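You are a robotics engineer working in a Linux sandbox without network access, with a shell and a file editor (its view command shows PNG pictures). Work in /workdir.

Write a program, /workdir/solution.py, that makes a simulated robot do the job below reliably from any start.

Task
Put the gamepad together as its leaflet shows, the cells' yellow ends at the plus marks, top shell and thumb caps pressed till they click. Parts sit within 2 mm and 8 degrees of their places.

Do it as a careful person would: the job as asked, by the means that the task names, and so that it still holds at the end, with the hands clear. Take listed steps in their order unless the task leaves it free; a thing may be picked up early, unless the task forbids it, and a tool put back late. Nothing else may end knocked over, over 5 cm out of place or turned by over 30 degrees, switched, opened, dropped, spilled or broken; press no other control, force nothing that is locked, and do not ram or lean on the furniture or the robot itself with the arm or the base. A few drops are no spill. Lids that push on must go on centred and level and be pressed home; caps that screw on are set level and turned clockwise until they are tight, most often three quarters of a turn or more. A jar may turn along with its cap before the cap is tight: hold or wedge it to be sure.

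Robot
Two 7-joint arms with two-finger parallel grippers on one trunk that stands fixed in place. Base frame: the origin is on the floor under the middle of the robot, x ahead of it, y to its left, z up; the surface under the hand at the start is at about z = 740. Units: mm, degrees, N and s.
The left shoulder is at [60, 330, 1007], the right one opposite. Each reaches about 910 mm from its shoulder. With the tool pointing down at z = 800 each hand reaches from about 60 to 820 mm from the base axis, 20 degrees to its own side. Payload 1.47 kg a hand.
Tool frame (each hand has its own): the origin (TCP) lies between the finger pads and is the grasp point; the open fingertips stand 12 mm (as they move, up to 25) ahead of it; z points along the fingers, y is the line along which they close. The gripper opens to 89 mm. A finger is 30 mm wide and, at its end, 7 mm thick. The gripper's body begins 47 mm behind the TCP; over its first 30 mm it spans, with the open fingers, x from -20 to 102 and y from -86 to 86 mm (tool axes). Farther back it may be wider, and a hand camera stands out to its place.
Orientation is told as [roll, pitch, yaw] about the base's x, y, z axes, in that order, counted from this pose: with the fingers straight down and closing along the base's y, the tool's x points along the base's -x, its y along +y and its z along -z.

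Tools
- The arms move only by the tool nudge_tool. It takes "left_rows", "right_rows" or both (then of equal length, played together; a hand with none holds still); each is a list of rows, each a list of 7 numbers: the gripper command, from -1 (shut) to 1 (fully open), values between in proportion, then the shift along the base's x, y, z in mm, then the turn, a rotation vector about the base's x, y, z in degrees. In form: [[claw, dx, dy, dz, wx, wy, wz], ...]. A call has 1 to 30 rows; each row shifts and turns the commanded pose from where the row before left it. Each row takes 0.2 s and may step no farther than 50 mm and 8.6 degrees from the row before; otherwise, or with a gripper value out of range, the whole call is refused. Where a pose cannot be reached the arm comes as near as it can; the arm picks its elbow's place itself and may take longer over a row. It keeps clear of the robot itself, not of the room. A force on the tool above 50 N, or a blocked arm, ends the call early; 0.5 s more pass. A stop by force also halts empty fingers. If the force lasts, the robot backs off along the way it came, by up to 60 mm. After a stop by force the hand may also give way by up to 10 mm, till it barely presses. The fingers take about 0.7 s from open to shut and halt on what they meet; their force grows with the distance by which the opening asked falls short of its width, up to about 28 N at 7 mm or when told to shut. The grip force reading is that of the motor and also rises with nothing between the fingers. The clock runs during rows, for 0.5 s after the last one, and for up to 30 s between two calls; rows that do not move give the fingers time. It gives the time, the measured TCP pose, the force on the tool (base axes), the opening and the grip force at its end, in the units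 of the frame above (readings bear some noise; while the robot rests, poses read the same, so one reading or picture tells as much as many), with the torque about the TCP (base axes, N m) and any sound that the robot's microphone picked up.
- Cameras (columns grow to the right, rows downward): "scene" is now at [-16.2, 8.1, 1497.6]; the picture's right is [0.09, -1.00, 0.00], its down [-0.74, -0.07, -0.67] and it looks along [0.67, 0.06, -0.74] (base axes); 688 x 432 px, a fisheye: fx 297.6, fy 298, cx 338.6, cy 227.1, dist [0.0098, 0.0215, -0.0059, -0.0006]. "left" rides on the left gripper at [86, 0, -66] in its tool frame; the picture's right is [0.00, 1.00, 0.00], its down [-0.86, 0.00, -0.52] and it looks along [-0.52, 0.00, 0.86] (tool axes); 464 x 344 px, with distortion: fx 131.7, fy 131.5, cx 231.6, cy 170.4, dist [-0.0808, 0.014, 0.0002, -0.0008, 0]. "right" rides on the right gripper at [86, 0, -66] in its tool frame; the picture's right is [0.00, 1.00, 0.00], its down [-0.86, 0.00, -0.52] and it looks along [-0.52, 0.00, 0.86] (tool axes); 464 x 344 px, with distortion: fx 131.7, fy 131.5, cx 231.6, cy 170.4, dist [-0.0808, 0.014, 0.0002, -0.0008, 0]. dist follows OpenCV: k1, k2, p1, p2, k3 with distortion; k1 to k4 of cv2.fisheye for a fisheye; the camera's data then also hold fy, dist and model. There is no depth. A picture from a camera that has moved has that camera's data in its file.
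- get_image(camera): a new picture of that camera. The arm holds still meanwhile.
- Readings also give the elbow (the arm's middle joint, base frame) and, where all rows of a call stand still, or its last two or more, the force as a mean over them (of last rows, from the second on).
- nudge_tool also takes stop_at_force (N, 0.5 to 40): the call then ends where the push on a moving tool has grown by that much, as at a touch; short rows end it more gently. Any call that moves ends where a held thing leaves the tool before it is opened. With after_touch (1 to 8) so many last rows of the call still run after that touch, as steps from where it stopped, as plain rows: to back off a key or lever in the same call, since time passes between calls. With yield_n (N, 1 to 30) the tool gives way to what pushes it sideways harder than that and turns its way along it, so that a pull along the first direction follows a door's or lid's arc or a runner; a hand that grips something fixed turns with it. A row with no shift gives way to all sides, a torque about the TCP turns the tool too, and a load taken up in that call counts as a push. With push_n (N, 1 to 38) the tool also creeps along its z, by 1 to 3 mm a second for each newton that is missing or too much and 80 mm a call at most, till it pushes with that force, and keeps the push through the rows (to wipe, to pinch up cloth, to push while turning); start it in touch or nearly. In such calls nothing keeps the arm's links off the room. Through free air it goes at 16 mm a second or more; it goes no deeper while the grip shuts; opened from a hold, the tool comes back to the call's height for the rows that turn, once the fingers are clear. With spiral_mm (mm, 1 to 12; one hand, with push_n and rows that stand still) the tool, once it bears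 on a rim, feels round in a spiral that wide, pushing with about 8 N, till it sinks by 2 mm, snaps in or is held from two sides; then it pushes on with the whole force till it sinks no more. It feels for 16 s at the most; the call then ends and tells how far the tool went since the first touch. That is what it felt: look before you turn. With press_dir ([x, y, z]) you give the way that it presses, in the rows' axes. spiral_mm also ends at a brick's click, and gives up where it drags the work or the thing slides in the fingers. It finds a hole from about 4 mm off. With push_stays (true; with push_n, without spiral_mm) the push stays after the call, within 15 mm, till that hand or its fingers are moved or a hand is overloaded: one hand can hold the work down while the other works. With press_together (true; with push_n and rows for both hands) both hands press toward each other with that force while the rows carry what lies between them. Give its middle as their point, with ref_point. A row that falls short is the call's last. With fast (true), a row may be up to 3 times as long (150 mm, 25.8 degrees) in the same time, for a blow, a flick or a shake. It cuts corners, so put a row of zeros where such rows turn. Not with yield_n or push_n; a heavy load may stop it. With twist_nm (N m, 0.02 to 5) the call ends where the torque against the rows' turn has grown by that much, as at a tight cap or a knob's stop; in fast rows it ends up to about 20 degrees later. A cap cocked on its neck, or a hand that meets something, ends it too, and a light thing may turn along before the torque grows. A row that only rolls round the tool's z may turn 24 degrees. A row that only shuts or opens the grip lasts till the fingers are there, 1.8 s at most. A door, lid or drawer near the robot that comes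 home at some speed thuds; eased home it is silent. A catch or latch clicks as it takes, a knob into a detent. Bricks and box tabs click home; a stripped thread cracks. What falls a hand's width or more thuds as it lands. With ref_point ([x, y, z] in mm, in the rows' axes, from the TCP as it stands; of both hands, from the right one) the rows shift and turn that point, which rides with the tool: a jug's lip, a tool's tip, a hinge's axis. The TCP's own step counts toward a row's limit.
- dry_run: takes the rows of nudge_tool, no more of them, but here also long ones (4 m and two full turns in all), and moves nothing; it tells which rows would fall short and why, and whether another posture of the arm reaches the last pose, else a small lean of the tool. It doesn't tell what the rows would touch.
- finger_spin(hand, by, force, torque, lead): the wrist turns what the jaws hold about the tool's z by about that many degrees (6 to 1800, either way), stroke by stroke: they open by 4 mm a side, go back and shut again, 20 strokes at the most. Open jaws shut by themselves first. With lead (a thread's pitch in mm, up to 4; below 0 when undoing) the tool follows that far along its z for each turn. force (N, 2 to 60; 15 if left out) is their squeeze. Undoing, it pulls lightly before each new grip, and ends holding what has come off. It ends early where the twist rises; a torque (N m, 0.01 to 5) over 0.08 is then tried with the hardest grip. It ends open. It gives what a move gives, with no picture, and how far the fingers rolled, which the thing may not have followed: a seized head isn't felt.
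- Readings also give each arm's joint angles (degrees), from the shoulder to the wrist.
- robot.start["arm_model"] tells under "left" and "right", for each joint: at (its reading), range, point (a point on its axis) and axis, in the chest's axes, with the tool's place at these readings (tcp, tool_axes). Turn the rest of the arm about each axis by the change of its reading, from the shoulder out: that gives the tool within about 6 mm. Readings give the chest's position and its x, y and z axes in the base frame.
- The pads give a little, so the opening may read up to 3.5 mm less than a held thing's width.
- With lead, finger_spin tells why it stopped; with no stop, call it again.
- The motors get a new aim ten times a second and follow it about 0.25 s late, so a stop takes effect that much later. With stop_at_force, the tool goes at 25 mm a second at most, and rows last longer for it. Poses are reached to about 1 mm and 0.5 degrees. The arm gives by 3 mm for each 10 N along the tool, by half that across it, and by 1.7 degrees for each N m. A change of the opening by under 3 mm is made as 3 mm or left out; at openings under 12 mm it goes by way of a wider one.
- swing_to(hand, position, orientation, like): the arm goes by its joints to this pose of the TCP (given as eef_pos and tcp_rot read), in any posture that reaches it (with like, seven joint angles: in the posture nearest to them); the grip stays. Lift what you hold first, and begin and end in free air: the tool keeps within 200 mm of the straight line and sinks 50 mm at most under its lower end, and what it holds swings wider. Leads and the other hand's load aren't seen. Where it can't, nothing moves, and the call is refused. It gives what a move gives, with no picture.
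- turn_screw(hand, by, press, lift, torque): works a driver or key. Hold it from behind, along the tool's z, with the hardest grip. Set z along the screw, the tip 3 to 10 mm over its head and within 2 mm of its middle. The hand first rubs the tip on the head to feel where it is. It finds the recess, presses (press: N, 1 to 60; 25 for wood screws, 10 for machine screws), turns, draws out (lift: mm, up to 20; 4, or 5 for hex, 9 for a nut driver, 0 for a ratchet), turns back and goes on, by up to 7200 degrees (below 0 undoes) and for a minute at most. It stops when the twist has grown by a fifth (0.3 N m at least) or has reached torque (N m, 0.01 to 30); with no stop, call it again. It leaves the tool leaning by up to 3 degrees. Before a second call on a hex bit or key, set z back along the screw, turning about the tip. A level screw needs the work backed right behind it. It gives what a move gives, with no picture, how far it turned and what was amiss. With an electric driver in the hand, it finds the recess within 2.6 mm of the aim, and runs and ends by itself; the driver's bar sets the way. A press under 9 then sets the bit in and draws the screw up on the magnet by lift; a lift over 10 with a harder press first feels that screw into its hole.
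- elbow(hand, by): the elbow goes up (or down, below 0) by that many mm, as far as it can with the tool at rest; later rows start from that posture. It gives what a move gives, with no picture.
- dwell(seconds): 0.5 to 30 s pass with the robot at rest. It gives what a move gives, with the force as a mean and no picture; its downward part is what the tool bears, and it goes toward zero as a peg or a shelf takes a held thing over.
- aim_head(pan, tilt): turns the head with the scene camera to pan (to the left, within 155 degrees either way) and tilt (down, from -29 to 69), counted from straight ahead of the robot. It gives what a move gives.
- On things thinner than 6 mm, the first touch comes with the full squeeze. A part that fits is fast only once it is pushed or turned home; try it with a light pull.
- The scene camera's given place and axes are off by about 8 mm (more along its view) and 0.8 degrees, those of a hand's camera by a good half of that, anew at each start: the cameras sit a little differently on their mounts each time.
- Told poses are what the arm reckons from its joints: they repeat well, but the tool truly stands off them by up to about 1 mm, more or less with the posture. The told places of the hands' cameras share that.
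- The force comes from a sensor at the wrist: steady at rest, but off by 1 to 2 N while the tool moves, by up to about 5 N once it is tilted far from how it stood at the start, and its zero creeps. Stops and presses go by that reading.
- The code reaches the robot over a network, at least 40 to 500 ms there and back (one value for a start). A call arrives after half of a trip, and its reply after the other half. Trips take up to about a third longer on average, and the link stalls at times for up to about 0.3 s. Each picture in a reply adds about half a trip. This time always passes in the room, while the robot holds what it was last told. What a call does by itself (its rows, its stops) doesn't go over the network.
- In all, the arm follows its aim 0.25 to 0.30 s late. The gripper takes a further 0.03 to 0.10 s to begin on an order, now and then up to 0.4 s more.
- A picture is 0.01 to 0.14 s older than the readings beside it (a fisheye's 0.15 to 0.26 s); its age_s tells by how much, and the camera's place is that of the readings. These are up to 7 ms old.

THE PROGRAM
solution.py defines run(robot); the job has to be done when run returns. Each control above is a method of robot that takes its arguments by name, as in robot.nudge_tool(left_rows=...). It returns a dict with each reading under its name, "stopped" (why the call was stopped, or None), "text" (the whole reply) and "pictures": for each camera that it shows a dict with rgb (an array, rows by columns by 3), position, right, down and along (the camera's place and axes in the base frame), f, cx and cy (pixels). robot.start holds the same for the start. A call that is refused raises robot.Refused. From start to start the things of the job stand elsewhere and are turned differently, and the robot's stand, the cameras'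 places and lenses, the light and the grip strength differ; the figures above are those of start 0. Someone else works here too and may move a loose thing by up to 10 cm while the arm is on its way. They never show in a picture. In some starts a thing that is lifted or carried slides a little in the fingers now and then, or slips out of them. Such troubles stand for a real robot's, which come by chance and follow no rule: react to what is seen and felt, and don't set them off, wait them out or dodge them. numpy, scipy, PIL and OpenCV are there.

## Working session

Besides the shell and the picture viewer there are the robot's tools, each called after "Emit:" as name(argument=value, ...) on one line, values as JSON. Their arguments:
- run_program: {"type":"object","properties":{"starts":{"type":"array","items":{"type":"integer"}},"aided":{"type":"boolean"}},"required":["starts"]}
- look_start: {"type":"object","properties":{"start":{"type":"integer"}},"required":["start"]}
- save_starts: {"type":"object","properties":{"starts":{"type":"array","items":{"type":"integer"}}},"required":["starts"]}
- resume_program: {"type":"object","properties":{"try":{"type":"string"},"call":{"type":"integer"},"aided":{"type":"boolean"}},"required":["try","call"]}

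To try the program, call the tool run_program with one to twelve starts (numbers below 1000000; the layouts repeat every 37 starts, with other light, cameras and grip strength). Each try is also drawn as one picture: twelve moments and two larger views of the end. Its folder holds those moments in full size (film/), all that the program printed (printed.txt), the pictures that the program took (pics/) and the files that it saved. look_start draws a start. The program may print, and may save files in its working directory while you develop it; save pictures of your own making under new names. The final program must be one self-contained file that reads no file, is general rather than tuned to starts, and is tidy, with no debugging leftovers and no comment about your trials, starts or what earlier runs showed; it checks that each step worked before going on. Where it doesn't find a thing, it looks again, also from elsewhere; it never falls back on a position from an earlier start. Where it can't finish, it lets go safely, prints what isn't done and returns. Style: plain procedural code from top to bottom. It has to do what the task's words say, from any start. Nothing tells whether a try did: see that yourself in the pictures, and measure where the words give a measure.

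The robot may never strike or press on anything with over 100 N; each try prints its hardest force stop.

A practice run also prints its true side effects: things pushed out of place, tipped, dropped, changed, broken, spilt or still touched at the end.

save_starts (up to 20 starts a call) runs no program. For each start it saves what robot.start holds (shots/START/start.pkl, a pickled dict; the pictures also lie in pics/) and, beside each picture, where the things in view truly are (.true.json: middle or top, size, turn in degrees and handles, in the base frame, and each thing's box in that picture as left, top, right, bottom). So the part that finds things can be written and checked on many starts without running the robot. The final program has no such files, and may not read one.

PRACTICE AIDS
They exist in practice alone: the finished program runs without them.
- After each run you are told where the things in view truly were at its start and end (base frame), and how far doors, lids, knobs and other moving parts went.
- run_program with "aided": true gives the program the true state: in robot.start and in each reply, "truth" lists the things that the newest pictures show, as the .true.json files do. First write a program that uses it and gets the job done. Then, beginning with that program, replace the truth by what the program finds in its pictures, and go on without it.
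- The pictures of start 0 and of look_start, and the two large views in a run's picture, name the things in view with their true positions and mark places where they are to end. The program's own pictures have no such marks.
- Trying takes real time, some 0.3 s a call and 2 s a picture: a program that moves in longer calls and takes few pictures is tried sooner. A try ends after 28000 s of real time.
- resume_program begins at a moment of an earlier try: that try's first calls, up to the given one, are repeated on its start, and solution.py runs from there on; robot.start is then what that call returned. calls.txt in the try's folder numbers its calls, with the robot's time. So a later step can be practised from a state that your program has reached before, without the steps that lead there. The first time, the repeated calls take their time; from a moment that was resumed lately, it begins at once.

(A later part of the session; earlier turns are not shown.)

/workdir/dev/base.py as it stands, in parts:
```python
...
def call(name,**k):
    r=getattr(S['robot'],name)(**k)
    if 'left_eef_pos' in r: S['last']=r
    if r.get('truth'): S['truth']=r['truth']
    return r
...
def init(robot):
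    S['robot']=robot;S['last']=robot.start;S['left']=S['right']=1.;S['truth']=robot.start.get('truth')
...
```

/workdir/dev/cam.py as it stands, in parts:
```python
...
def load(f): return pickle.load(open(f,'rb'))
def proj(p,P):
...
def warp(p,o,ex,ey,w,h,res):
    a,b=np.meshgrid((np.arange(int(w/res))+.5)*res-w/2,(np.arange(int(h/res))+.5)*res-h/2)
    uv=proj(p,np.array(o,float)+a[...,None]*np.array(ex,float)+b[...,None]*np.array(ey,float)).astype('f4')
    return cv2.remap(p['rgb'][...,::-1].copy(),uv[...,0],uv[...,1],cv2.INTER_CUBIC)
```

View /workdir/dev/a.png

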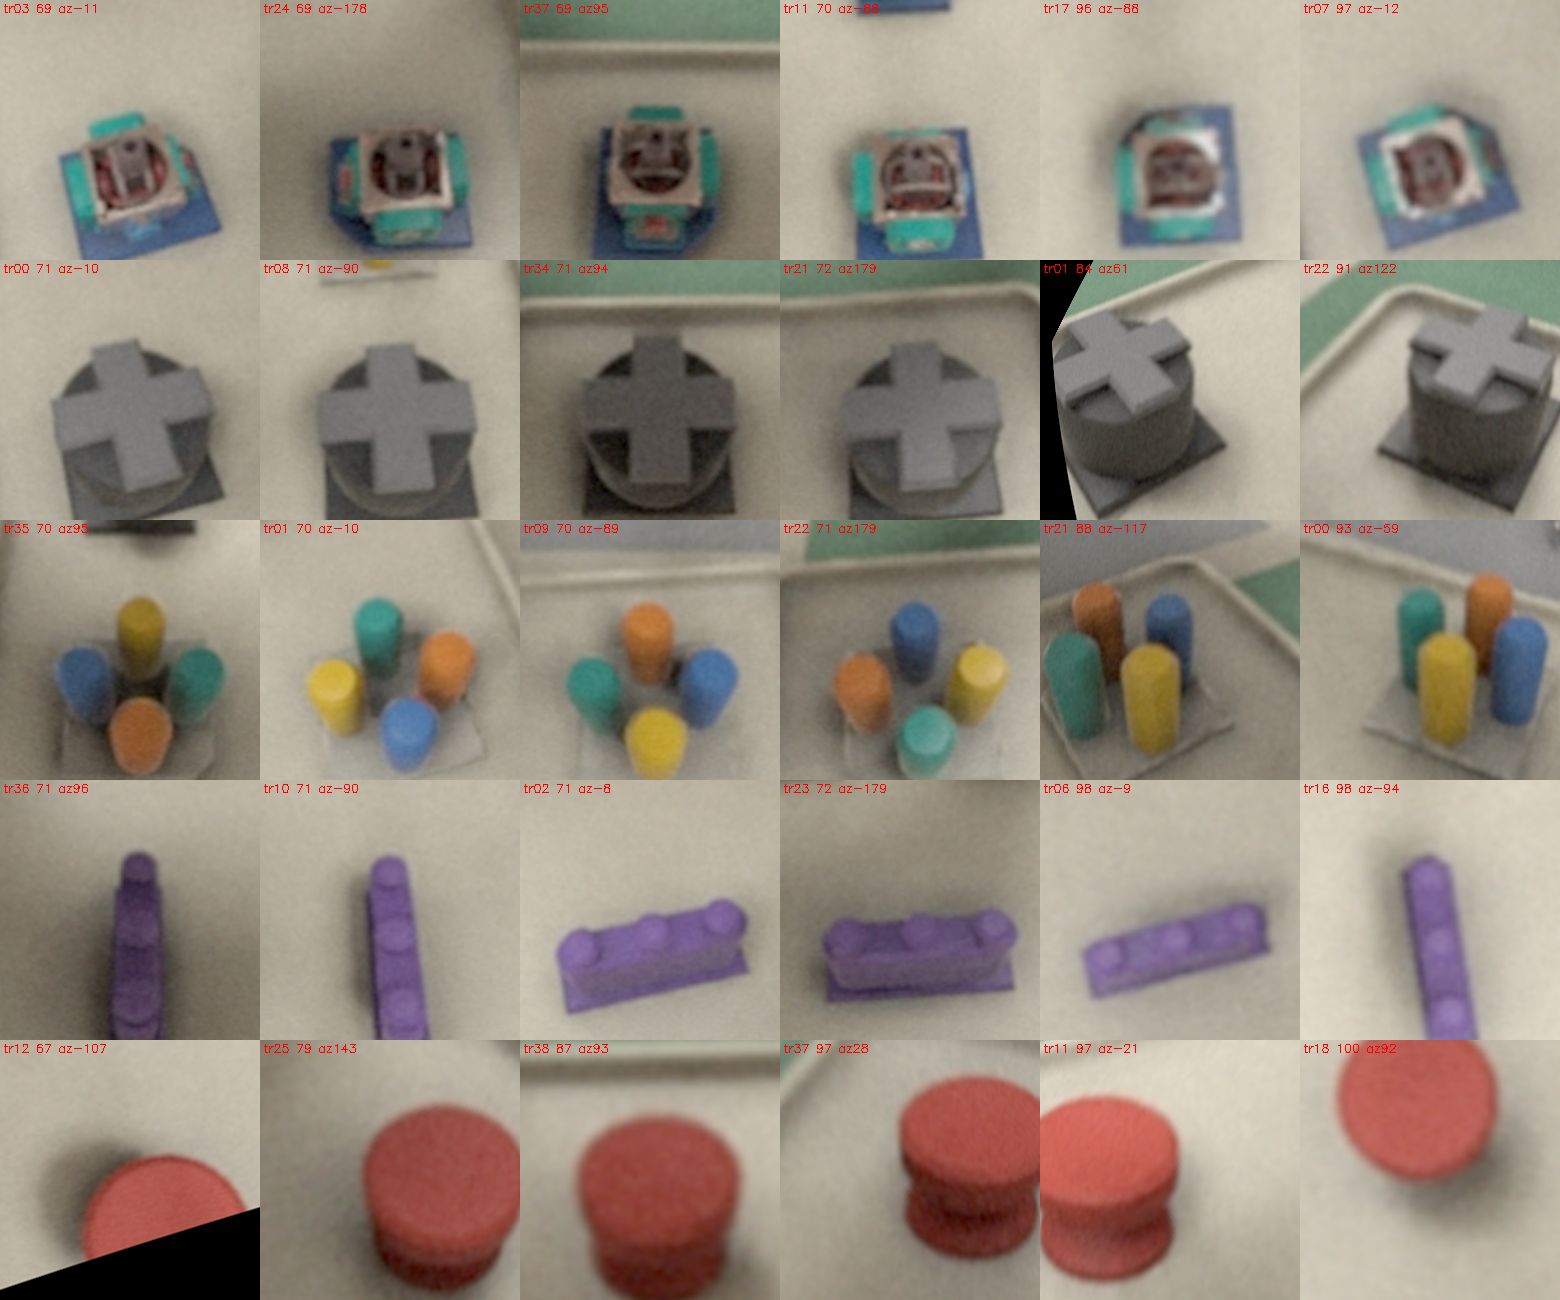

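```bash
cd /workdir/dev; cat > ba.py <<'E'
from cam import *
import glob
from scipy.spatial.transform import Rotation as Rot
from scipy.optimize import least_squares
def corr(p,m):
    q=dict(p);R=np.stack([p['right'],p['down'],p['along']],1)
    u,_,vt=np.linalg.svd(R);R=u@vt
    q['position']=p['position']+R@m[:3];R=R@Rot.from_rotvec(m[3:],degrees=True).as_matrix()
    q['right'],q['down'],q['along']=R.T
    return q
if __name__=='__main__':
    pics=[load(f)['pic'] for f in sorted(glob.glob('../runs/006_start2/x_l*.pkl')+glob.glob('../runs/006_start2/x_tl*.pkl'))]
    B=[]
    for p in pics:
        im=p['rgb'].astype(float);y=(np.minimum(im[...,0],im[...,1]*1.2)-im[...,2])
        m=((y>0.3*im[...,0])&(im[...,0]>im[...,1])&(y>20)).astype('u1')
        n,l,st,c=cv2.connectedComponentsWithStats(m)
        B.append(c[1:][(st[1:,4]>4)&(st[1:,4]<400)])
    im=np.hstack([warp(pics[i],[530,-20,750],[0,-1,0],[-1,0,0],200,130,.25) for i in (20,)]+[warp(pics[-1],[712,176,754],[0,-1,0],[-1,0,0],200,130,.25)])
    cv2.imwrite('a.png',(255*(im/255.)**.6).astype('u1'))
E
python3 ba.py
```

```text
(no output)
```

View /workdir/dev/a.png

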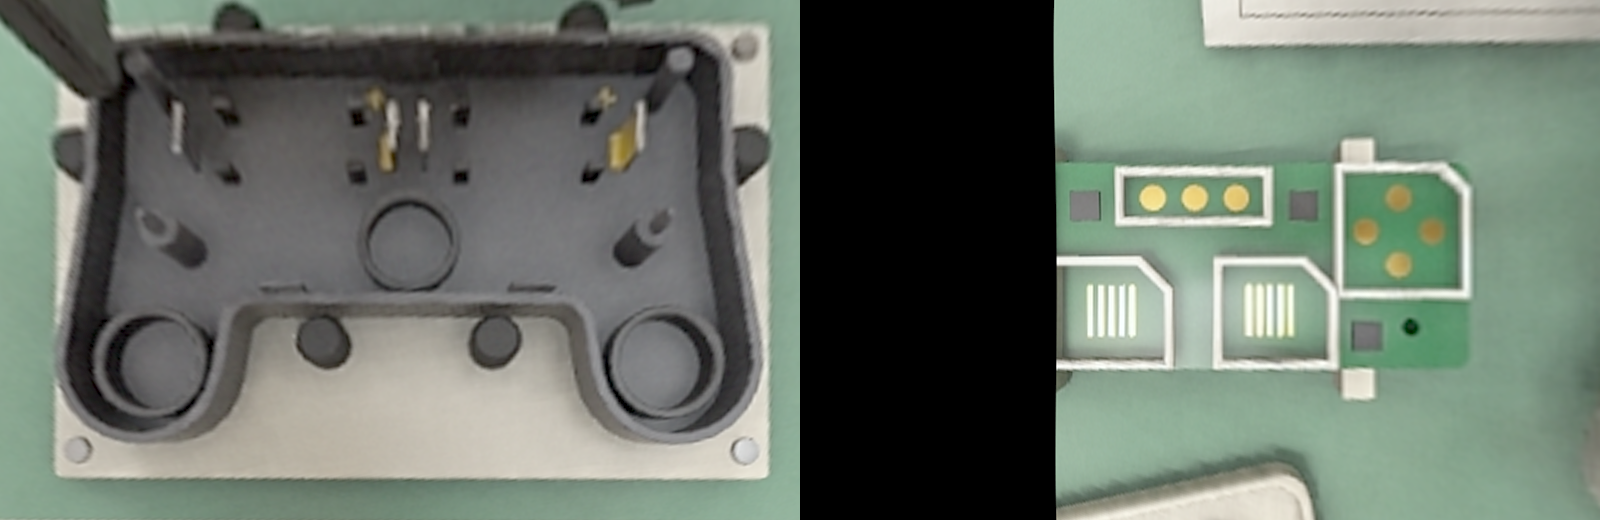

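```bash
cd /workdir/dev; cat > ba2.py <<'E'
from ba import *
fs=sorted(glob.glob('../runs/006_start2/x_l*.pkl')+glob.glob('../runs/006_start2/x_tl*.pkl'))
pics=[load(f)['pic'] for f in fs]
B=[]
for p in pics:
    im=p['rgb'].astype(float);y=(np.minimum(im[...,0],im[...,1]*1.2)-im[...,2])
    m=((y>0.3*im[...,0])&(im[...,0]>im[...,1])&(y>20)).astype('u1')
    n,l,st,c=cv2.connectedComponentsWithStats(m)
    B.append(c[1:][(st[1:,4]>4)&(st[1:,4]<400)])
P=[[569,-14,750],[569,-71,750]]
for sy in(1,-1):
    for dx,dy in((8,0),(-8,0),(0,8),(0,-8)): P.append([719+dx,176+sy*49+dy,754])
for dy in(-10,0,10):P.append([727,176+dy,754])
P=np.array(P,float);x=np.r_[np.zeros(6),P.ravel()]
for thr in (5,4,3,2,1.5):
    obs=[]
    for i,p in enumerate(pics):
        if not len(B[i]):continue
        q=corr(p,x[:6]);Q=x[6:].reshape(-1,3);uv=proj(q,Q)
        for j in range(len(Q)):
            dd=np.linalg.norm(Q[j]-q['position'])
            if dd>150 or (Q[j]-q['position'])@q['along']<.6*dd:continue
            e=np.linalg.norm(B[i]-uv[j],axis=1);k=e.argmin()
            if e[k]<thr*130/dd: obs.append((i,j,B[i][k]))
    def res(x):
        qs=[corr(p,x[:6]) for p in pics];Q=x[6:].reshape(-1,3)
        return np.concatenate([proj(qs[i],Q[j])-uv for i,j,uv in obs]+[(x[6:]-P.ravel())*.01])
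    r=least_squares(res,x,loss='soft_l1',f_scale=.5);x=r.x
    print(len(obs),np.median(abs(r.fun[:2*len(obs)])),x[:6].round(2))
print(x[6:].reshape(-1,3).round(2))
np.save('mL.npy',x[:6])
def mosaic(c,w,h,z,res,sel):
    acc=0;W=0
    a,b=np.meshgrid((np.arange(int(w/res))+.5)*res-w/2,(np.arange(int(h/res))+.5)*res-h/2)
    Pt=np.dstack([c[0]-b,c[1]-a,a*0+z])
    for f,p in zip(fs,pics):
        if sel not in f: continue
        q=corr(p,x[:6]);uv=proj(q,Pt).astype('f4');d=Pt-q['position'];n=np.linalg.norm(d,axis=2)
        wt=((uv[...,0]>5)&(uv[...,0]<458)&(uv[...,1]>3)&(uv[...,1]<185)&(d@q['along']>.55*n))*(-d[...,2]/n)**8*(80/n)**4+1e-12
        im=cv2.remap(p['rgb'][...,::-1].copy(),uv[...,0],uv[...,1],cv2.INTER_CUBIC)
        acc=acc+im*wt[...,None];W=W+wt
    im=(255*(acc/W[...,None]/255)**.6).astype('u1').copy()
    for g in range(-100,101,10):
        u=int((g+w/2)/res);v=int((h/2-g)/res)
        cv2.putText(im,str(g),(u-8,10),0,.35,(0,0,255));cv2.putText(im,str(g),(0,v+3),0,.35,(0,0,255))
        for g2 in range(-100,101,10): cv2.circle(im,(u,int((h/2-g2)/res)),1,(0,0,255),-1)
    return im
cv2.imwrite('a.png',np.vstack([mosaic((530,-20),200,120,758,.125,'x_l'),mosaic((712,176),200,60,754,.125,'x_tl')]))
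E
python3 ba2.py
```

```text
110 0.14691491546293634 [ 0.39 -1.85  3.59 -0.54  0.49  0.06]
130 0.18228905007661922 [ 0.49 -1.95  3.71 -0.54  0.42  0.05]
130 0.18228967906745197 [ 0.49 -1.95  3.71 -0.54  0.42  0.05]
129 0.175643947758374 [ 0.46 -1.94  3.69 -0.54  0.44  0.06]
127 0.17345868530987474 [ 0.42 -1.92  3.69 -0.53  0.46  0.06]
[[566.99 -12.9  751.76]
 [566.96 -66.92 751.94]
 [727.74 224.88 754.13]
 [711.58 224.72 754.15]
 [719.62 232.92 754.17]
 [719.7  216.76 754.22]
 [728.33 126.59 753.94]
 [712.11 126.59 754.03]
 [720.13 134.69 754.06]
 [720.26 118.43 754.03]
 [727.95 165.71 754.51]
 [727.92 175.87 754.13]
 [727.97 185.89 754.17]]
```

View /workdir/dev/a.png

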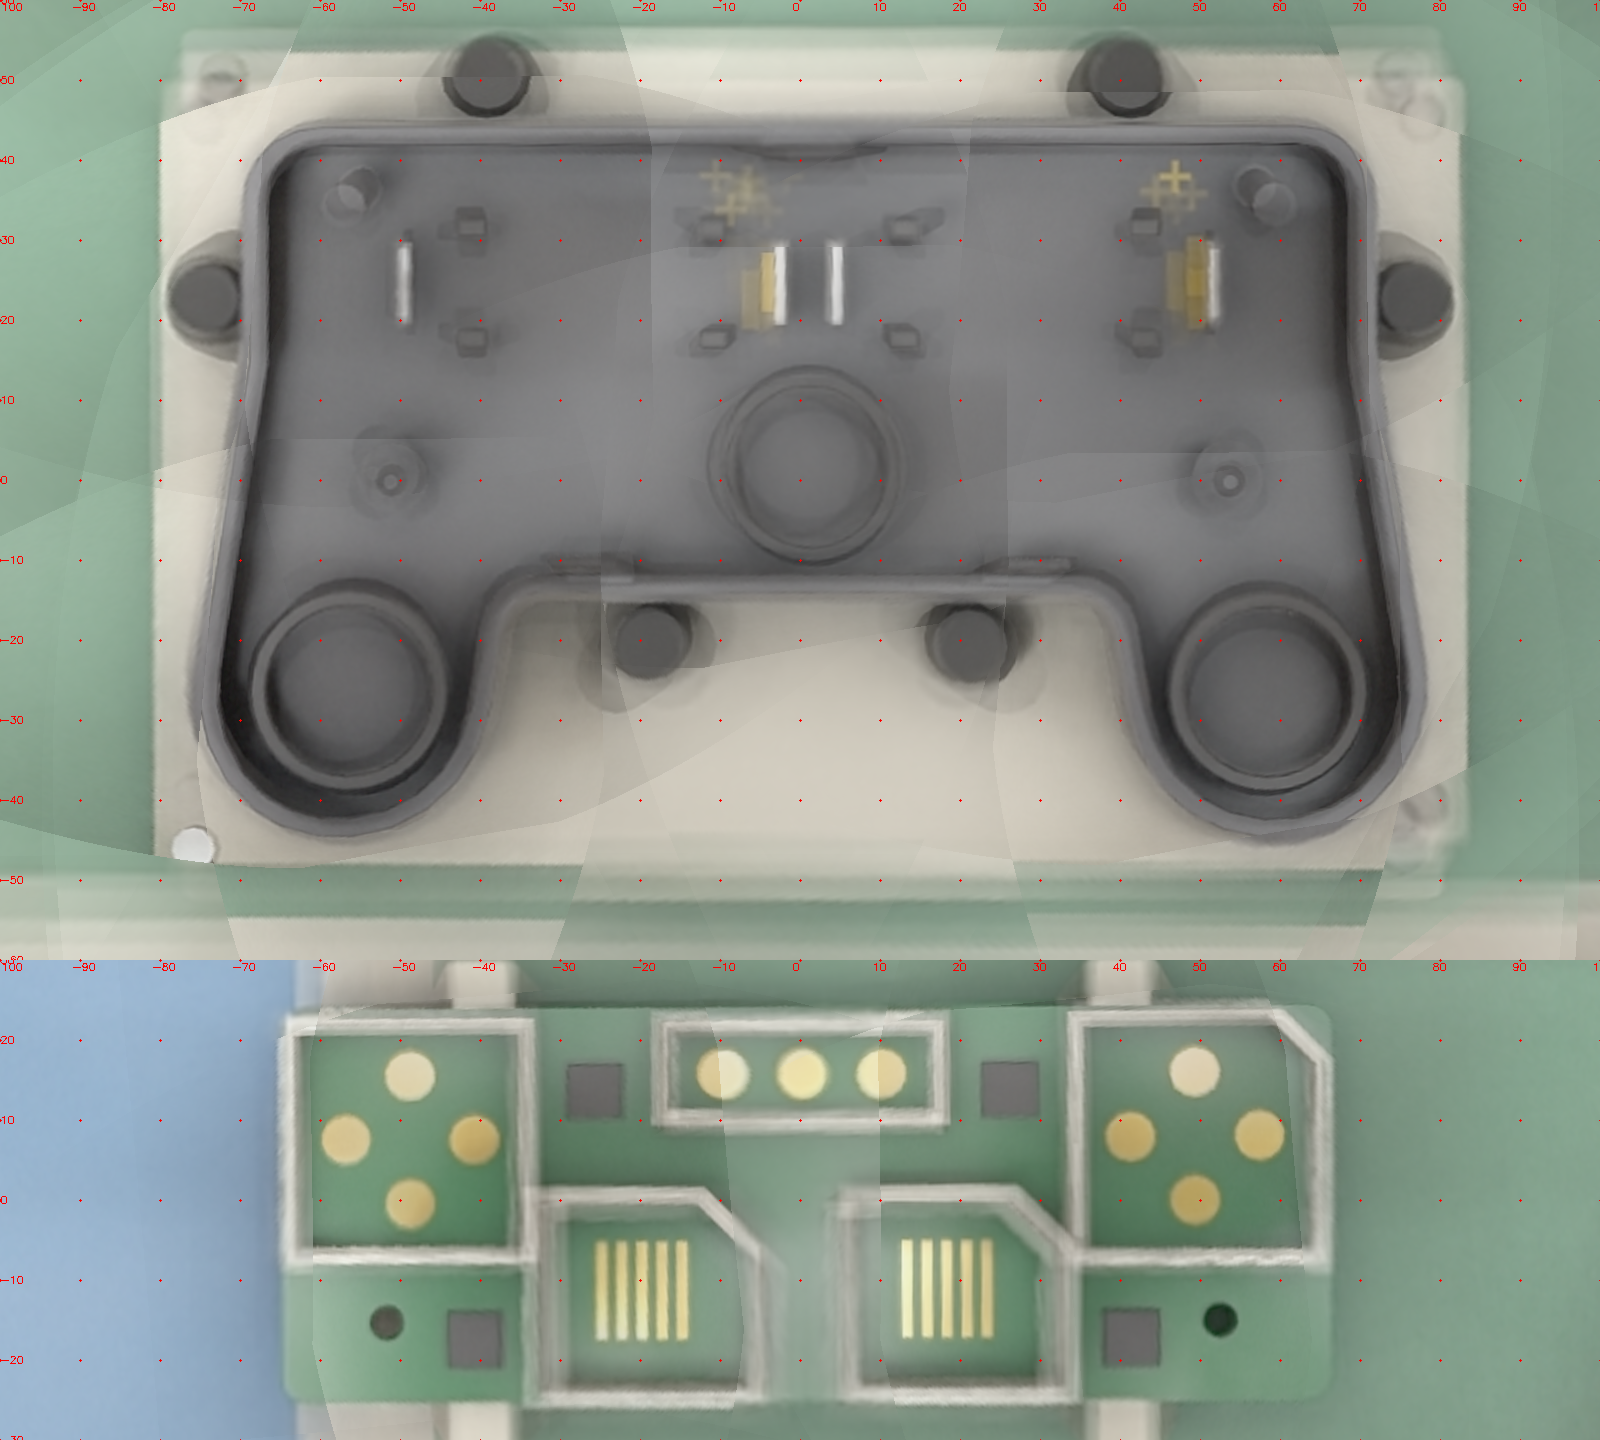

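```bash
cd /workdir/dev; python3 - <<'E'
from cam import *
from scipy.spatial.transform import Rotation as Rot
R0=np.diag([-1.,1,-1])
for s in range(0,37,4):
    st=load(f'../shots/{s}/start.pkl')
    for h in('left','right'):
        p=st['pictures'][h];R=Rot.from_euler('xyz',st[h+'_tcp_rot'],degrees=True).as_matrix()@R0
        C=np.stack([p['right'],p['down'],p['along']],1)
        print(s,h,(R.T@(p['position']-st[h+'_eef_pos'])).round(1),(R.T@C)[:,2].round(3),(R.T@C)[:,0].round(3),p['f'],p['fy'],p['cx'],p['cy'],p['dist'],p['rgb'].shape,p['rgb'].mean((0,1)).round())
# fillPoly bias
rng=np.random.default_rng(0);E=[]
for i in range(400):
    c=rng.uniform(30,40,2);a=np.linspace(0,2*np.pi,rng.choice([4,24]),endpoint=False)+rng.uniform(0,6);P=c+20*np.c_[np.cos(a),np.sin(a)]
    m=np.zeros((80,80),'u1');cv2.fillPoly(m,[np.round(P*16).astype('i4')],1,shift=4)
    y,x=np.nonzero(m);E.append([x.mean()-c[0],y.mean()-c[1],(len(x)-cv2.contourArea(P.astype('f4')))/cv2.arcLength(P.astype('f4'),True)])
print(np.mean(E,0),np.std(E,0))
E
python3 - <<'E'
import sys;sys.path.insert(0,'/workdir/dev')
from cam import *
T=[]
for w in (88,55,24,10):
    im=load(f'/workdir/runs/006_start2/x_fing{w:02d}.pkl')['pic']['rgb'][150:290,100:364,::-1]
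    T.append(cv2.resize((255*(im/255.)**0.55).astype('u1'),None,fx=2.6,fy=2.6,interpolation=cv2.INTER_CUBIC))
cv2.imwrite('/workdir/dev/a.png',np.vstack([np.hstack(T[:2]),np.hstack(T[2:])]))
E
```

```text
0 left [ 86.    0.5 -66.4] [-0.518 -0.002  0.855] [-0.002  1.     0.001] 131.7 131.5 231.6 170.4 [-0.0808  0.014   0.0002 -0.0008  0.    ] (344, 464, 3) [110. 108. 102.]
0 right [ 86.5  -0.3 -65.3] [-0.517 -0.001  0.856] [-0.002  1.     0.001] 131.7 131.5 231.6 170.4 [-0.0808  0.014   0.0002 -0.0008  0.    ] (344, 464, 3) [113. 105.  94.]
4 left [ 85.8   0.3 -66.8] [-0.518 -0.     0.855] [-0.001  1.    -0.001] 131.7 131.5 231.6 170.4 [-0.0808  0.014   0.0002 -0.0008  0.    ] (344, 464, 3) [112. 116. 116.]
4 right [ 86.8  -0.3 -65.1] [-0.517 -0.001  0.856] [-0.001  1.     0.   ] 131.7 131.5 231.6 170.4 [-0.0808  0.014   0.0002 -0.0008  0.    ] (344, 464, 3) [137. 133. 123.]
8 left [ 86.7   0.4 -66.7] [-0.517 -0.003  0.856] [-0.001  1.     0.002] 131.7 131.5 231.6 170.4 [-0.0808  0.014   0.0002 -0.0008  0.    ] (344, 464, 3) [143. 143. 142.]
8 right [ 85.9  -0.1 -65.5] [-0.517 -0.002  0.856] [0.    1.    0.002] 131.7 131.5 231.6 170.4 [-0.0808  0.014   0.0002 -0.0008  0.    ] (344, 464, 3) [135. 132. 122.]
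12 left [ 86.2   0.8 -66.7] [-0.517  0.     0.856] [-0.001  1.    -0.001] 131.7 131.5 231.6 170.4 [-0.0808  0.014   0.0002 -0.0008  0.    ] (344, 464, 3) [139. 135. 125.]
12 right [ 86.9  -0.5 -65. ] [-0.517  0.     0.856] [-0.001  1.    -0.001] 131.7 131.5 231.6 170.4 [-0.0808  0.014   0.0002 -0.0008  0.    ] (344, 464, 3) [163. 151. 133.]
16 left [ 87.   -0.2 -66.8] [-0.518  0.     0.855] [0. 1. 0.] 131.7 131.5 231.6 170.4 [-0.0808  0.014   0.0002 -0.0008  0.    ] (344, 464, 3) [94. 95. 94.]
16 right [ 86.    0.3 -65.2] [-0.517 -0.001  0.856] [0.    1.    0.001] 131.7 131.5 231.6 170.4 [-0.0808  0.014   0.0002 -0.0008  0.    ] (344, 464, 3) [120. 105.  94.]
20 left [ 86.6   0.5 -66.6] [-0.517  0.     0.856] [ 0.  1. -0.] 131.7 131.5 231.6 170.4 [-0.0808  0.014   0.0002 -0.0008  0.    ] (344, 464, 3) [128. 127. 123.]
20 right [ 86.2   0.  -65.6] [-0.517  0.001  0.856] [ 0.     1.    -0.001] 131.7 131.5 231.6 170.4 [-0.0808  0.014   0.0002 -0.0008  0.    ] (344, 464, 3) [144. 140. 131.]
24 left [ 85.9  -0.4 -66.7] [-0.517 -0.     0.856] [0.    1.    0.001] 131.7 131.5 231.6 170.4 [-0.0808  0.014   0.0002 -0.0008  0.    ] (344, 464, 3) [131. 129. 126.]
24 right [ 87.    0.2 -65.3] [-0.518 -0.001  0.856] [0.001 1.    0.002] 131.7 131.5 231.6 170.4 [-0.0808  0.014   0.0002 -0.0008  0.    ] (344, 464, 3) [139. 131. 122.]
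28 left [ 85.9  -0.2 -66.8] [-0.517  0.002  0.856] [ 0.     1.    -0.002] 131.7 131.5 231.6 170.4 [-0.0808  0.014   0.0002 -0.0008  0.    ] (344, 464, 3) [101. 102. 100.]
28 right [ 86.8  -0.2 -65.4] [-0.518  0.002  0.855] [-0.     1.    -0.002] 131.7 131.5 231.6 170.4 [-0.0808  0.014   0.0002 -0.0008  0.    ] (344, 464, 3) [89. 84. 78.]
32 left [ 85.7  -0.3 -66.7] [-0.518 -0.001  0.855] [-0.002  1.    -0.   ] 131.7 131.5 231.6 170.4 [-0.0808  0.014   0.0002 -0.0008  0.    ] (344, 464, 3) [108. 110. 110.]
32 right [ 87.    0.  -65.5] [-0.518 -0.001  0.855] [-0.001  1.     0.   ] 131.7 131.5 231.6 170.4 [-0.0808  0.014   0.0002 -0.0008  0.    ] (344, 464, 3) [117. 112. 107.]
36 left [ 86.6  -0.6 -66.6] [-0.517  0.     0.856] [ 0.  1. -0.] 131.7 131.5 231.6 170.4 [-0.0808  0.014   0.0002 -0.0008  0.    ] (344, 464, 3) [95. 91. 85.]
36 right [ 86.4   0.4 -65.6] [-0.517 -0.001  0.856] [-0.     1.     0.001] 131.7 131.5 231.6 170.4 [-0.0808  0.014   0.0002 -0.0008  0.    ] (344, 464, 3) [125. 116.  98.]
[0.02778947 0.0401394  0.45821045] [0.12911794 0.12893802 0.08596085]
```

View /workdir/dev/a.png

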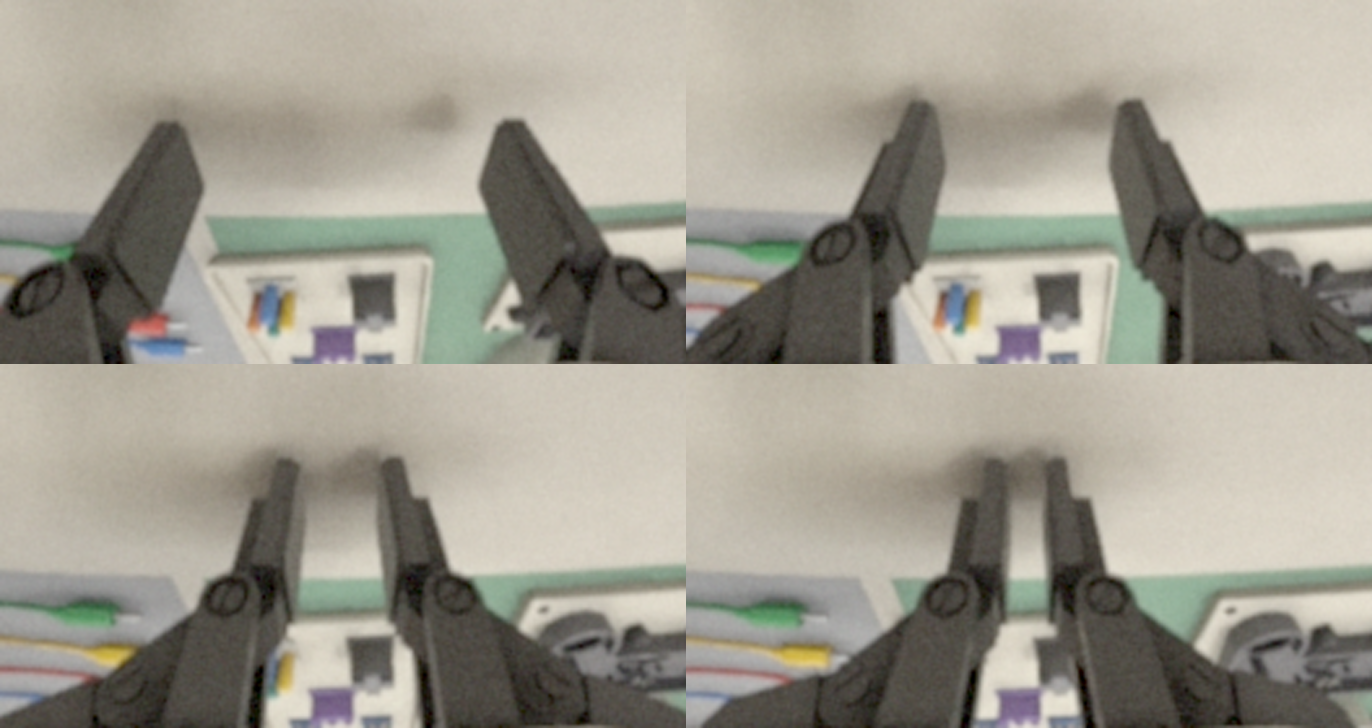

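```bash
cd /workdir/dev; python3 - <<'E'
from cam import *
import glob
from scipy.spatial.transform import Rotation as Rot
R0=np.diag([-1.,1,-1])
fs=sorted(glob.glob('../runs/006_start2/x_*.pkl'))
for f in fs[::4]:
    d=load(f);p=d['pic'];R=Rot.from_euler('xyz',d['rot'],degrees=True).as_matrix()@R0
    C=np.stack([p['right'],p['down'],p['along']],1)
    s,c=0.5175,np.sqrt(1-.5175**2)
    M=np.array([[0,1,0],[-c,0,-s],[-s,0,c]]).T
    e=p['position']-d['pos']-R@[86.4,0,-66]
    print(f[-10:-4],np.round(d['pos']),np.round(d['rot']),'world',e.round(1),'tool',(R.T@e).round(1),Rot.from_matrix(C@(R@M).T).as_rotvec(degrees=True).round(2))
E
```

```text
fing00 [ 400. -201.  775.] [ 0. -0.  0.] world [ 0.1  0.4 -0.6] tool [-0.1  0.4  0.6] [0.02 0.14 0.04]
fing35 [ 400. -200.  775.] [ 0. -0.  0.] world [-0.1  0.2 -0.6] tool [0.1 0.2 0.6] [0.02 0.13 0.03]
x_ls00 [588.  44. 790.] [  0. -22.  10.] world [-0.4 -0.1  0.8] tool [ 0.  -0.1 -0.9] [ 0.   -0.01 -0.03]
x_ls04 [633.  39. 790.] [ -0. -22.  10.] world [-0.2 -0.9  1.1] tool [-0.1 -0.9 -1.1] [ 0.07  0.11 -0.01]
x_ls08 [554.  14. 790.] [ -0. -22.  90.] world [-0.2 -0.1  0.4] tool [-0.1  0.2 -0.4] [ 0.08 -0.06  0.02]
x_ls12 [430. -69. 791.] [  -0.  -22. -180.] world [-0.7 -0.6  0.4] tool [-0.8  0.6 -0.1] [-0.06  0.05  0.  ]
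x_ls16 [ 527. -100.  790.] [  0. -22. -95.] world [-0.8 -0.3  0.6] tool [-0.6 -0.8 -0.4] [-0.05 -0.03 -0.04]
x_lw00 [571. -12. 786.] [ 0.  0. 10.] world [-0.6 -0.7  1.3] tool [ 0.7 -0.5 -1.3] [-0.04 -0.04  0.03]
x_lw04 [510.  16. 787.] [  0.   0. 120.] world [-1.4 -0.3 -0.3] tool [-0.5  1.4  0.3] [ 0.21 -0.01 -0.11]
x_lw08 [507. -57. 787.] [   0.    0. -120.] world [-0.2 -0.3  0.8] tool [-0.4  0.  -0.8] [0.13 0.03 0.02]
x_tl02 [693. 246. 792.] [ -0. -22.  15.] world [-0.7 -0.9  0.5] tool [ 0.7 -0.7 -0.8] [ 0.01 -0.01  0.02]
x_tl06 [550. 263. 791.] [  0. -22.  95.] world [-0.8 -0.4  0.4] tool [ 0.1  0.9 -0.5] [-0.04  0.02 -0.04]
x_tl10 [705. 219. 791.] [ -0. -22.  95.] world [-0.2 -1.   1.2] tool [ 0.5  0.3 -1.5] [-0.11  0.04 -0.02]
x_tl14 [706. 271. 787.] [ 0. -0. 95.] world [-1.1 -1.3  0.5] tool [ 1.2  1.2 -0.5] [-0.05 -0.1  -0.07]
x_tl18 [540. 220. 791.] [   0.  -22. -175.] world [-0.4 -0.1  0.5] tool [-0.6  0.1 -0.3] [ 0.13 -0.03 -0.01]
x_tl22 [532. 188. 786.] [   0.   -0. -175.] world [-0.6 -0.   0.6] tool [-0.6  0.  -0.6] [ 0.09 -0.03  0.02]
x_tl26 [557. 111. 791.] [ -0. -22. -90.] world [-0.8 -0.8  0.6] tool [-0.9 -0.8 -0.2] [ 0.1   0.04 -0.08]
x_tl30 [712.  62. 791.] [ -0. -22. -90.] world [-0.5 -0.5  0.5] tool [-0.6 -0.6 -0.3] [-0.   -0.09 -0.08]
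x_tl34 [713. 151. 786.] [ -0.  -0. -90.] world [-0.9 -0.1  0.8] tool [-0.1 -0.9 -0.7] [-0.   -0.13  0.04]
x_tr02 [ 658. -220.  791.] [ -0. -22. -10.] world [ 0.   0.2 -1. ] tool [0.4 0.2 0.9] [ 0.04 -0.15 -0.03]
x_tr06 [ 652. -218.  786.] [  0.  -0. -10.] world [-0.   0.3 -0.5] tool [0.1 0.2 0.5] [ 0.03 -0.02 -0.08]
x_tr10 [ 585. -280.  790.] [  0. -22. -90.] world [-0.3  0.3 -0.4] tool [ 0.4 -0.3  0.3] [ 0.08 -0.08  0.07]
x_tr14 [ 524. -252.  786.] [ -0.   0. -90.] world [ 0.4  0.  -0.7] tool [0.  0.4 0.7] [ 0.02  0.01 -0.01]
x_tr18 [ 710. -263.  786.] [  0.   0. -90.] world [-0.5  0.7 -0.8] tool [ 0.7 -0.5  0.8] [-0.04 -0.2   0.07]
x_tr22 [ 452. -238.  791.] [  0. -22. 180.] world [ 1.2  0.2 -0.8] tool [ 1.4 -0.2  0.3] [ 0.08 -0.03  0.03]
x_tr26 [604. -50. 791.] [  0. -22. 180.] world [ 0.4  0.2 -0.9] tool [ 0.7 -0.2  0.7] [ 0.08 -0.03  0.01]
x_tr30 [ 576. -174.  786.] [ -0.   0. 180.] world [ 0.3  0.3 -0.7] tool [ 0.3 -0.3  0.7] [ 0.11 -0.08  0.02]
x_tr34 [ 517. -111.  790.] [ -0. -22.  95.] world [ 0.3  0.5 -0.5] tool [-0.3 -0.4  0.7] [ 0.08 -0.02 -0.01]
x_tr38 [ 703. -121.  791.] [  0. -22.  95.] world [-0.2  0.1 -0.5] tool [0.1 0.2 0.5] [-0.11 -0.13 -0.1 ]
x_tr42 [ 520. -169.  786.] [ 0. -0. 95.] world [ 0.4  0.3 -1. ] tool [-0.3 -0.4  1. ] [-0.01  0.02 -0.02]
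x_tr46 [680. -25. 786.] [-0.  0. 95.] world [ 0.4 -0.7 -0.4] tool [ 0.8 -0.4  0.4] [-0.01 -0.04 -0.24]
```

```bash
cd /workdir; cat dev/base.py > solution.py; cat >> solution.py <<'E'
def run(robot):
    init(robot)
    h='left'
    np.set_printoptions(precision=2,suppress=True,linewidth=200)
    cmd=np.array(robot.start[h+'_eef_pos'])
    def st(d,n=1,tag='',z=0):
        nonlocal cmd
        d=np.array(d,float);cmd=cmd+d
        r=call('nudge_tool',left_rows=[[1,*(d/n),0,0,0]]*n+[[1,0,0,0,0,0,0]]*z)
        print(tag,d,'err',r[h+'_eef_pos']-cmd,r[h+'_tcp_rot'],r[h+'_wrist_force'])
    def pic():
        p=call('get_image',camera=h)['pictures'][h]
        print('     cam',p['position']-[-86.4,0,66]-cmd)
    def dw():
        r=call('dwell',seconds=0.5);print('     dwell',r[h+'_eef_pos']-cmd,r[h+'_tcp_rot'],r[h+'_wrist_force'])
    st(np.array([540,-40,850])-cmd,8);pic();dw();pic();dw();dw();pic()
    st([0,0,-30],2);pic();dw();pic()
    st([0,0,-10],2);dw()
    for d in ([.3,0,0],[.3,0,0],[.3,0,0],[.3,0,0],[-.3,0,0],[-.3,0,0],[-.3,0,0],[-.3,0,0],[0,.3,0],[0,.3,0],[0,.3,0],[0,.3,0],[0,-.3,0],[0,-.3,0],[0,-.3,0],[0,-.3,0]): st(d)
    pic()
    for i in range(4): st([0,0,-3],3)
    pic()
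    for d in ([20,0,0],[-20,0,0],[0,20,0],[0,-20,0],[0,0,20],[0,0,-20]):
        st(d,2);dw();pic()
    for i in range(3):
        st([0,0,20],2);st([0,0,-20],10)
    r=call('elbow',hand='left',by=-50);print(r['text'])
    r=call('swing_to',hand='left',position=[540,-40,850],orientation=[0,0,90],like=[40,20,0,90,0,70,-50]);print(r['text'])
    r=call('swing_to',hand='left',position=[540,-40,850],orientation=[0,0,0],like=[40,20,0,90,0,70,-140]);print(r['text'])
E
```

```text
(no output)
```

Emit:
run_program(starts=[2])

```text
start 2: the program ran to its end; ended at 82 s after 62 calls; force stops 0; side effects: none; picture: runs/007_start2/film.png
truly, at the start (base frame, mm): rumble motor middle [618.0, 226.0, 754.0], turned -78.0 degrees; battery cell middle [556.0, 187.0, 749.0], turned -78.0 degrees; rumble motor middle [628.0, 176.0, 754.0], turned -78.0 degrees; battery cell middle [517.0, 178.0, 749.0], turned -78.0 degrees; speaker middle [590.0, 194.0, 749.0], turned -78.0 degrees; gamepad board middle [712.0, 176.0, 755.0], turned -90.0 degrees; plug-in stick module middle [645.0, -174.0, 756.0], turned -85.0 degrees; plug-in stick module middle [649.0, -228.0, 756.0], turned -85.0 degrees; direction pad middle [523.0, -184.0, 754.0], turned -85.0 degrees; button pad middle [527.0, -238.0, 755.0], turned -85.0 degrees; menu key strip middle [585.0, -206.0, 754.0], turned -85.0 degrees; top shell middle [673.0, -9.0, 751.0], turned -102.0 degrees; red thumb cap middle [709.0, -170.0, 751.0], turned -85.0 degrees; red thumb cap middle [713.0, -222.0, 751.0], turned -85.0 degrees; inner parts tray middle [568.0, 189.0, 744.0], turned -78.0 degrees; lower shell middle [530.0, -20.0, 758.0], turned -90.0 degrees
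truly, at the end (base frame, mm): rumble motor middle [618.0, 226.0, 754.0], turned -78.0 degrees; battery cell middle [556.0, 187.0, 749.0], turned -78.0 degrees; rumble motor middle [628.0, 176.0, 754.0], turned -78.0 degrees; battery cell middle [517.0, 178.0, 749.0], turned -78.0 degrees; speaker middle [590.0, 194.0, 749.0], turned -78.0 degrees; gamepad board middle [712.0, 176.0, 755.0], turned -90.0 degrees; plug-in stick module middle [645.0, -174.0, 756.0], turned -85.0 degrees; plug-in stick module middle [649.0, -228.0, 756.0], turned -85.0 degrees; direction pad middle [523.0, -184.0, 754.0], turned -85.0 degrees; button pad middle [527.0, -238.0, 755.0], turned -85.0 degrees; menu key strip middle [585.0, -206.0, 754.0], turned -85.0 degrees; top shell middle [673.0, -9.0, 751.0], turned -102.0 degrees; lower shell middle [531.0, -19.0, 758.0], turned -90.0 degrees; keys tray middle [619.0, -203.0, 744.0], turned -85.0 degrees; inner parts tray middle [568.0, 189.0, 744.0], turned -78.0 degrees; board rest middle [711.0, 177.0, 746.0], turned -90.0 degrees
-20.] err [ 0.1 -0.8  0.2] [-0.1, 0.0, 0.3] [-0.2, 0.1, 0.2]
 [ 0.  0. 20.] err [ 0.6 -0.2  0.2] [-0.2, -0.1, 0.3] [-0.2, -0.1, 0.2]
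 [  0.   0. -20.] err [ 0.4 -0.1  0.2] [-0.1, 0.0, 0.3] [0.2, 0.1, -0.1]
 [ 0.  0. 20.] err [0.5 0.  0.6] [-0.2, -0.1, 0.3] [0.1, 0.2, 0.0]
 [  0.   0. -20.] err [ 0.1 -0.4  0.3] [-0.2, 0.0, 0.3] [0.1, 0.3, 0.2]
time_s: 75.2
left_eef_pos: [540.5, -40.6, 799.5]
left_tcp_rot: [-0.3, -0.1, 0.3]
left_wrist_force: [0.1, 0.2, 0.5]
left_wrist_torque: [-0.03, 0.02, 0.0]
left_grip_width: 88.8
left_grasp_force: 0.1
left_joint angles: [77.0, 52.0, -53.0, 90.5, 46.0, 61.2, -168.2]
left_elbow: [157.1, 95.8, 1163.1]
right_eef_pos: [397.2, -237.4, 1061.7]
right_tcp_rot: [0.0, 0.0, 0.0]
right_wrist_force: [-0.7, -0.1, 0.1]
right_wrist_torque: [0.02, -0.1, 0.0]
right_grip_width: 88.8
right_grasp_force: 0.1
right_joint angles: [75.7, -39.0, -43.4, 124.2, -25.7, 86.7, -139.0]
right_elbow: [56.9, -488.9, 1258.9]
chest position: [0.1, -0.1, 1006.9]
chest axes: [[1.0, 0.0, 0.0], [0.0, 1.0, 0.0], [0.0, 0.0, 1.0]]
head pan, tilt: [0.4, 51.1]
time_s: 78.9
left_eef_pos: [540.4, -39.5, 850.7]
left_tcp_rot: [0.1, 0.0, 90.1]
left_wrist_force: [0.1, 0.0, 0.2]
left_wrist_torque: [0.0, 0.01, 0.0]
left_grip_width: 88.8
left_grasp_force: 0.0
left_joint angles: [26.7, 33.6, 13.6, 91.0, -8.9, 56.5, -46.9]
left_elbow: [237.0, 227.0, 1222.9]
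right_eef_pos: [397.2, -237.3, 1061.7]
right_tcp_rot: [0.0, 0.0, 0.0]
right_wrist_force: [-0.6, 0.0, 0.0]
right_wrist_torque: [0.0, -0.09, 0.0]
right_grip_width: 88.8
right_grasp_force: 0.1
right_joint angles: [75.7, -39.0, -43.4, 124.2, -25.7, 86.6, -139.0]
right_elbow: [56.9, -488.9, 1258.9]
chest position: [0.1, -0.1, 1006.9]
chest axes: [[1.0, 0.0, 0.0], [0.0, 1.0, 0.0], [0.0, 0.0, 1.0]]
head pan, tilt: [0.4, 51.1]
time_s: 81.8
left_eef_pos: [540.8, -39.7, 850.4]
left_tcp_rot: [0.0, 0.1, -0.1]
left_wrist_force: [0.0, 0.4, 0.3]
left_wrist_torque: [-0.06, -0.01, 0.0]
left_grip_width: 88.8
left_grasp_force: 0.1
left_joint angles: [34.6, 33.0, 3.7, 91.1, -2.3, 56.1, -141.1]
left_elbow: [225.8, 212.0, 1223.9]
right_eef_pos: [397.2, -237.3, 1061.7]
right_tcp_rot: [0.0, 0.0, 0.0]
right_wrist_force: [-0.6, -0.1, 0.1]
right_wrist_torque: [0.01, -0.09, 0.0]
right_grip_width: 88.8
right_grasp_force: 0.2
right_joint angles: [75.7, -39.0, -43.4, 124.2, -25.7, 86.6, -139.0]
right_elbow: [56.9, -488.9, 1258.9]
chest position: [0.1, -0.1, 1006.9]
chest axes: [[1.0, 0.0, 0.0], [0.0, 1.0, 0.0], [0.0, 0.0, 1.0]]
head pan, tilt: [0.4, 51.1]
```

```bash
cd /workdir; grep -v -E '^(right|chest|head|left_wrist|left_gr)' runs/007*/printed.txt
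```

```text
 [ 105.5 -198.5 -140.4] err [ 0.9 -0.3  1.7] [-0.2, 0.0, 0.3] [-0.2, -0.2, 0.0]
     cam [ 0.5 -0.9  1.8]
     dwell [ 0.9 -0.3  1.5] [-0.2, 0.0, 0.3] [-0.1, -0.1, 0.1]
     cam [ 0.5 -0.9  1.9]
     dwell [ 0.9 -0.3  1.5] [-0.2, 0.0, 0.3] [-0.1, 0.0, 0.1]
     dwell [ 0.9 -0.3  1.5] [-0.2, 0.0, 0.3] [-0.1, -0.1, 0.1]
     cam [ 0.5 -0.9  1.9]
 [  0.   0. -30.] err [0.4 0.4 1. ] [-0.2, 0.0, 0.3] [0.0, 0.3, 0.3]
     cam [-0.2 -0.3  2. ]
     dwell [0.5 0.4 1.2] [-0.2, 0.0, 0.3] [0.0, 0.2, 0.3]
     cam [-0.1 -0.3  2.1]
 [  0.   0. -10.] err [0.2 0.5 1. ] [-0.1, 0.0, 0.3] [-0.2, 0.3, 0.1]
     dwell [0.4 0.4 1.4] [-0.2, 0.0, 0.3] [-0.1, 0.4, 0.2]
 [0.3 0.  0. ] err [-0.1 -0.5  0.4] [-0.2, 0.0, 0.3] [-0.2, 0.1, 0.2]
 [0.3 0.  0. ] err [-0.3 -0.4  0.4] [-0.2, 0.0, 0.3] [-0.2, 0.1, 0.2]
 [0.3 0.  0. ] err [ 0.6 -0.7  0.5] [-0.2, 0.0, 0.3] [-0.2, 0.0, 0.1]
 [0.3 0.  0. ] err [ 0.1 -0.7  0.4] [-0.2, 0.0, 0.3] [-0.2, 0.0, 0.2]
 [-0.3  0.   0. ] err [ 0.4 -0.7  0.4] [-0.2, 0.0, 0.3] [-0.2, 0.1, 0.2]
 [-0.3  0.   0. ] err [ 0.7 -0.7  0.4] [-0.2, 0.0, 0.3] [-0.1, 0.1, 0.2]
 [-0.3  0.   0. ] err [-0.2 -0.6  0. ] [-0.2, 0.0, 0.3] [-0.2, -0.1, 0.1]
 [-0.3  0.   0. ] err [ 0.3 -0.6  0.2] [-0.2, 0.0, 0.3] [-0.3, -0.1, 0.2]
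 [0.  0.3 0. ] err [ 0.3 -0.8  0.2] [-0.2, 0.0, 0.3] [-0.2, 0.0, 0.2]
 [0.  0.3 0. ] err [0.2 0.1 0.4] [-0.2, 0.0, 0.3] [-0.2, -0.3, 0.2]
 [0.  0.3 0. ] err [ 0.2 -0.3  0.4] [-0.2, 0.0, 0.3] [-0.3, -0.2, 0.2]
 [0.  0.3 0. ] err [ 0.2 -0.6  0.4] [-0.2, 0.0, 0.3] [-0.2, -0.1, 0.3]
 [ 0.  -0.3  0. ] err [ 0.2 -0.3  0.4] [-0.2, 0.0, 0.3] [-0.2, -0.2, 0.3]
 [ 0.  -0.3  0. ] err [0.2 0.  0.4] [-0.2, 0.0, 0.3] [-0.3, -0.2, 0.3]
 [ 0.  -0.3  0. ] err [0.2 0.3 0.4] [-0.2, 0.0, 0.3] [-0.1, -0.2, 0.2]
 [ 0.  -0.3  0. ] err [ 0.3 -0.7  0.3] [-0.2, 0.0, 0.3] [-0.1, -0.2, 0.2]
     cam [-0.2 -1.4  1. ]
 [ 0.  0. -3.] err [ 0.4 -0.7  0.9] [-0.2, 0.0, 0.3] [-0.1, 0.0, 0.1]
 [ 0.  0. -3.] err [ 0.6 -0.7  0.5] [-0.2, 0.0, 0.3] [0.0, 0.1, 0.1]
 [ 0.  0. -3.] err [ 0.6 -0.4  0.3] [-0.2, 0.0, 0.3] [0.2, 0.3, -0.2]
 [ 0.  0. -3.] err [ 0.4 -0.1 -0.2] [-0.2, 0.0, 0.3] [0.0, 0.0, 0.2]
     cam [ 0.  -0.7  0.7]
 [20.  0.  0.] err [0.2 0.3 0.5] [-0.2, 0.0, 0.3] [-0.3, 0.2, 0.0]
     dwell [0.  0.4 0.5] [-0.2, 0.0, 0.3] [-0.2, 0.2, 0.2]
     cam [-0.7 -0.6  1.3]
 [-20.   0.   0.] err [0.3 0.5 0.8] [-0.2, -0.1, 0.3] [-0.2, -0.1, 0.0]
     dwell [0.5 0.5 0.5] [-0.2, 0.0, 0.3] [0.0, -0.2, 0.0]
     cam [-0.1 -0.2  1.3]
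 [ 0. 20.  0.] err [ 0.6 -0.2  0.9] [-0.2, -0.1, 0.3] [0.1, 0.2, -0.1]
     dwell [ 0.7 -0.4  0.8] [-0.2, 0.0, 0.3] [-0.1, 0.1, 0.1]
     cam [ 0.1 -1.3  1.6]
 [  0. -20.   0.] err [ 0.3 -0.3  0.4] [-0.1, 0.0, 0.3] [0.3, 0.4, 0.1]
     dwell [ 0.5 -0.4  0.6] [-0.2, 0.0, 0.3] [-0.1, 0.0, 0.2]
     cam [ 0.  -1.2  0.9]
 [ 0.  0. 20.] err [ 0.3 -0.3  1.1] [-0.2, -0.1, 0.3] [-0.2, 0.0, 0.1]
     dwell [ 0.3 -0.2  0.8] [-0.2, 0.0, 0.3] [-0.2, 0.0, 0.1]
     cam [-0.3 -1.   1.5]
 [  0.   0. -20.] err [ 0.6 -0.5  1. ] [-0.2, 0.0, 0.3] [0.1, 0.0, 0.4]
     dwell [ 0.5 -0.3  0.7] [-0.2, 0.0, 0.3] [0.0, 0.2, 0.1]
     cam [-0.1 -1.1  1.2]
 [ 0.  0. 20.] err [ 0.6 -0.5  1. ] [-0.2, -0.1, 0.3] [0.2, 0.0, 0.0]
 [  0.   0. -20.] err [ 0.1 -0.8  0.2] [-0.1, 0.0, 0.3] [-0.2, 0.1, 0.2]
 [ 0.  0. 20.] err [ 0.6 -0.2  0.2] [-0.2, -0.1, 0.3] [-0.2, -0.1, 0.2]
 [  0.   0. -20.] err [ 0.4 -0.1  0.2] [-0.1, 0.0, 0.3] [0.2, 0.1, -0.1]
 [ 0.  0. 20.] err [0.5 0.  0.6] [-0.2, -0.1, 0.3] [0.1, 0.2, 0.0]
 [  0.   0. -20.] err [ 0.1 -0.4  0.3] [-0.2, 0.0, 0.3] [0.1, 0.3, 0.2]
time_s: 75.2
left_eef_pos: [540.5, -40.6, 799.5]
left_tcp_rot: [-0.3, -0.1, 0.3]
left_joint angles: [77.0, 52.0, -53.0, 90.5, 46.0, 61.2, -168.2]
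left_elbow: [157.1, 95.8, 1163.1]
time_s: 78.9
left_eef_pos: [540.4, -39.5, 850.7]
left_tcp_rot: [0.1, 0.0, 90.1]
left_joint angles: [26.7, 33.6, 13.6, 91.0, -8.9, 56.5, -46.9]
left_elbow: [237.0, 227.0, 1222.9]
time_s: 81.8
left_eef_pos: [540.8, -39.7, 850.4]
left_tcp_rot: [0.0, 0.1, -0.1]
left_joint angles: [34.6, 33.0, 3.7, 91.1, -2.3, 56.1, -141.1]
left_elbow: [225.8, 212.0, 1223.9]
```

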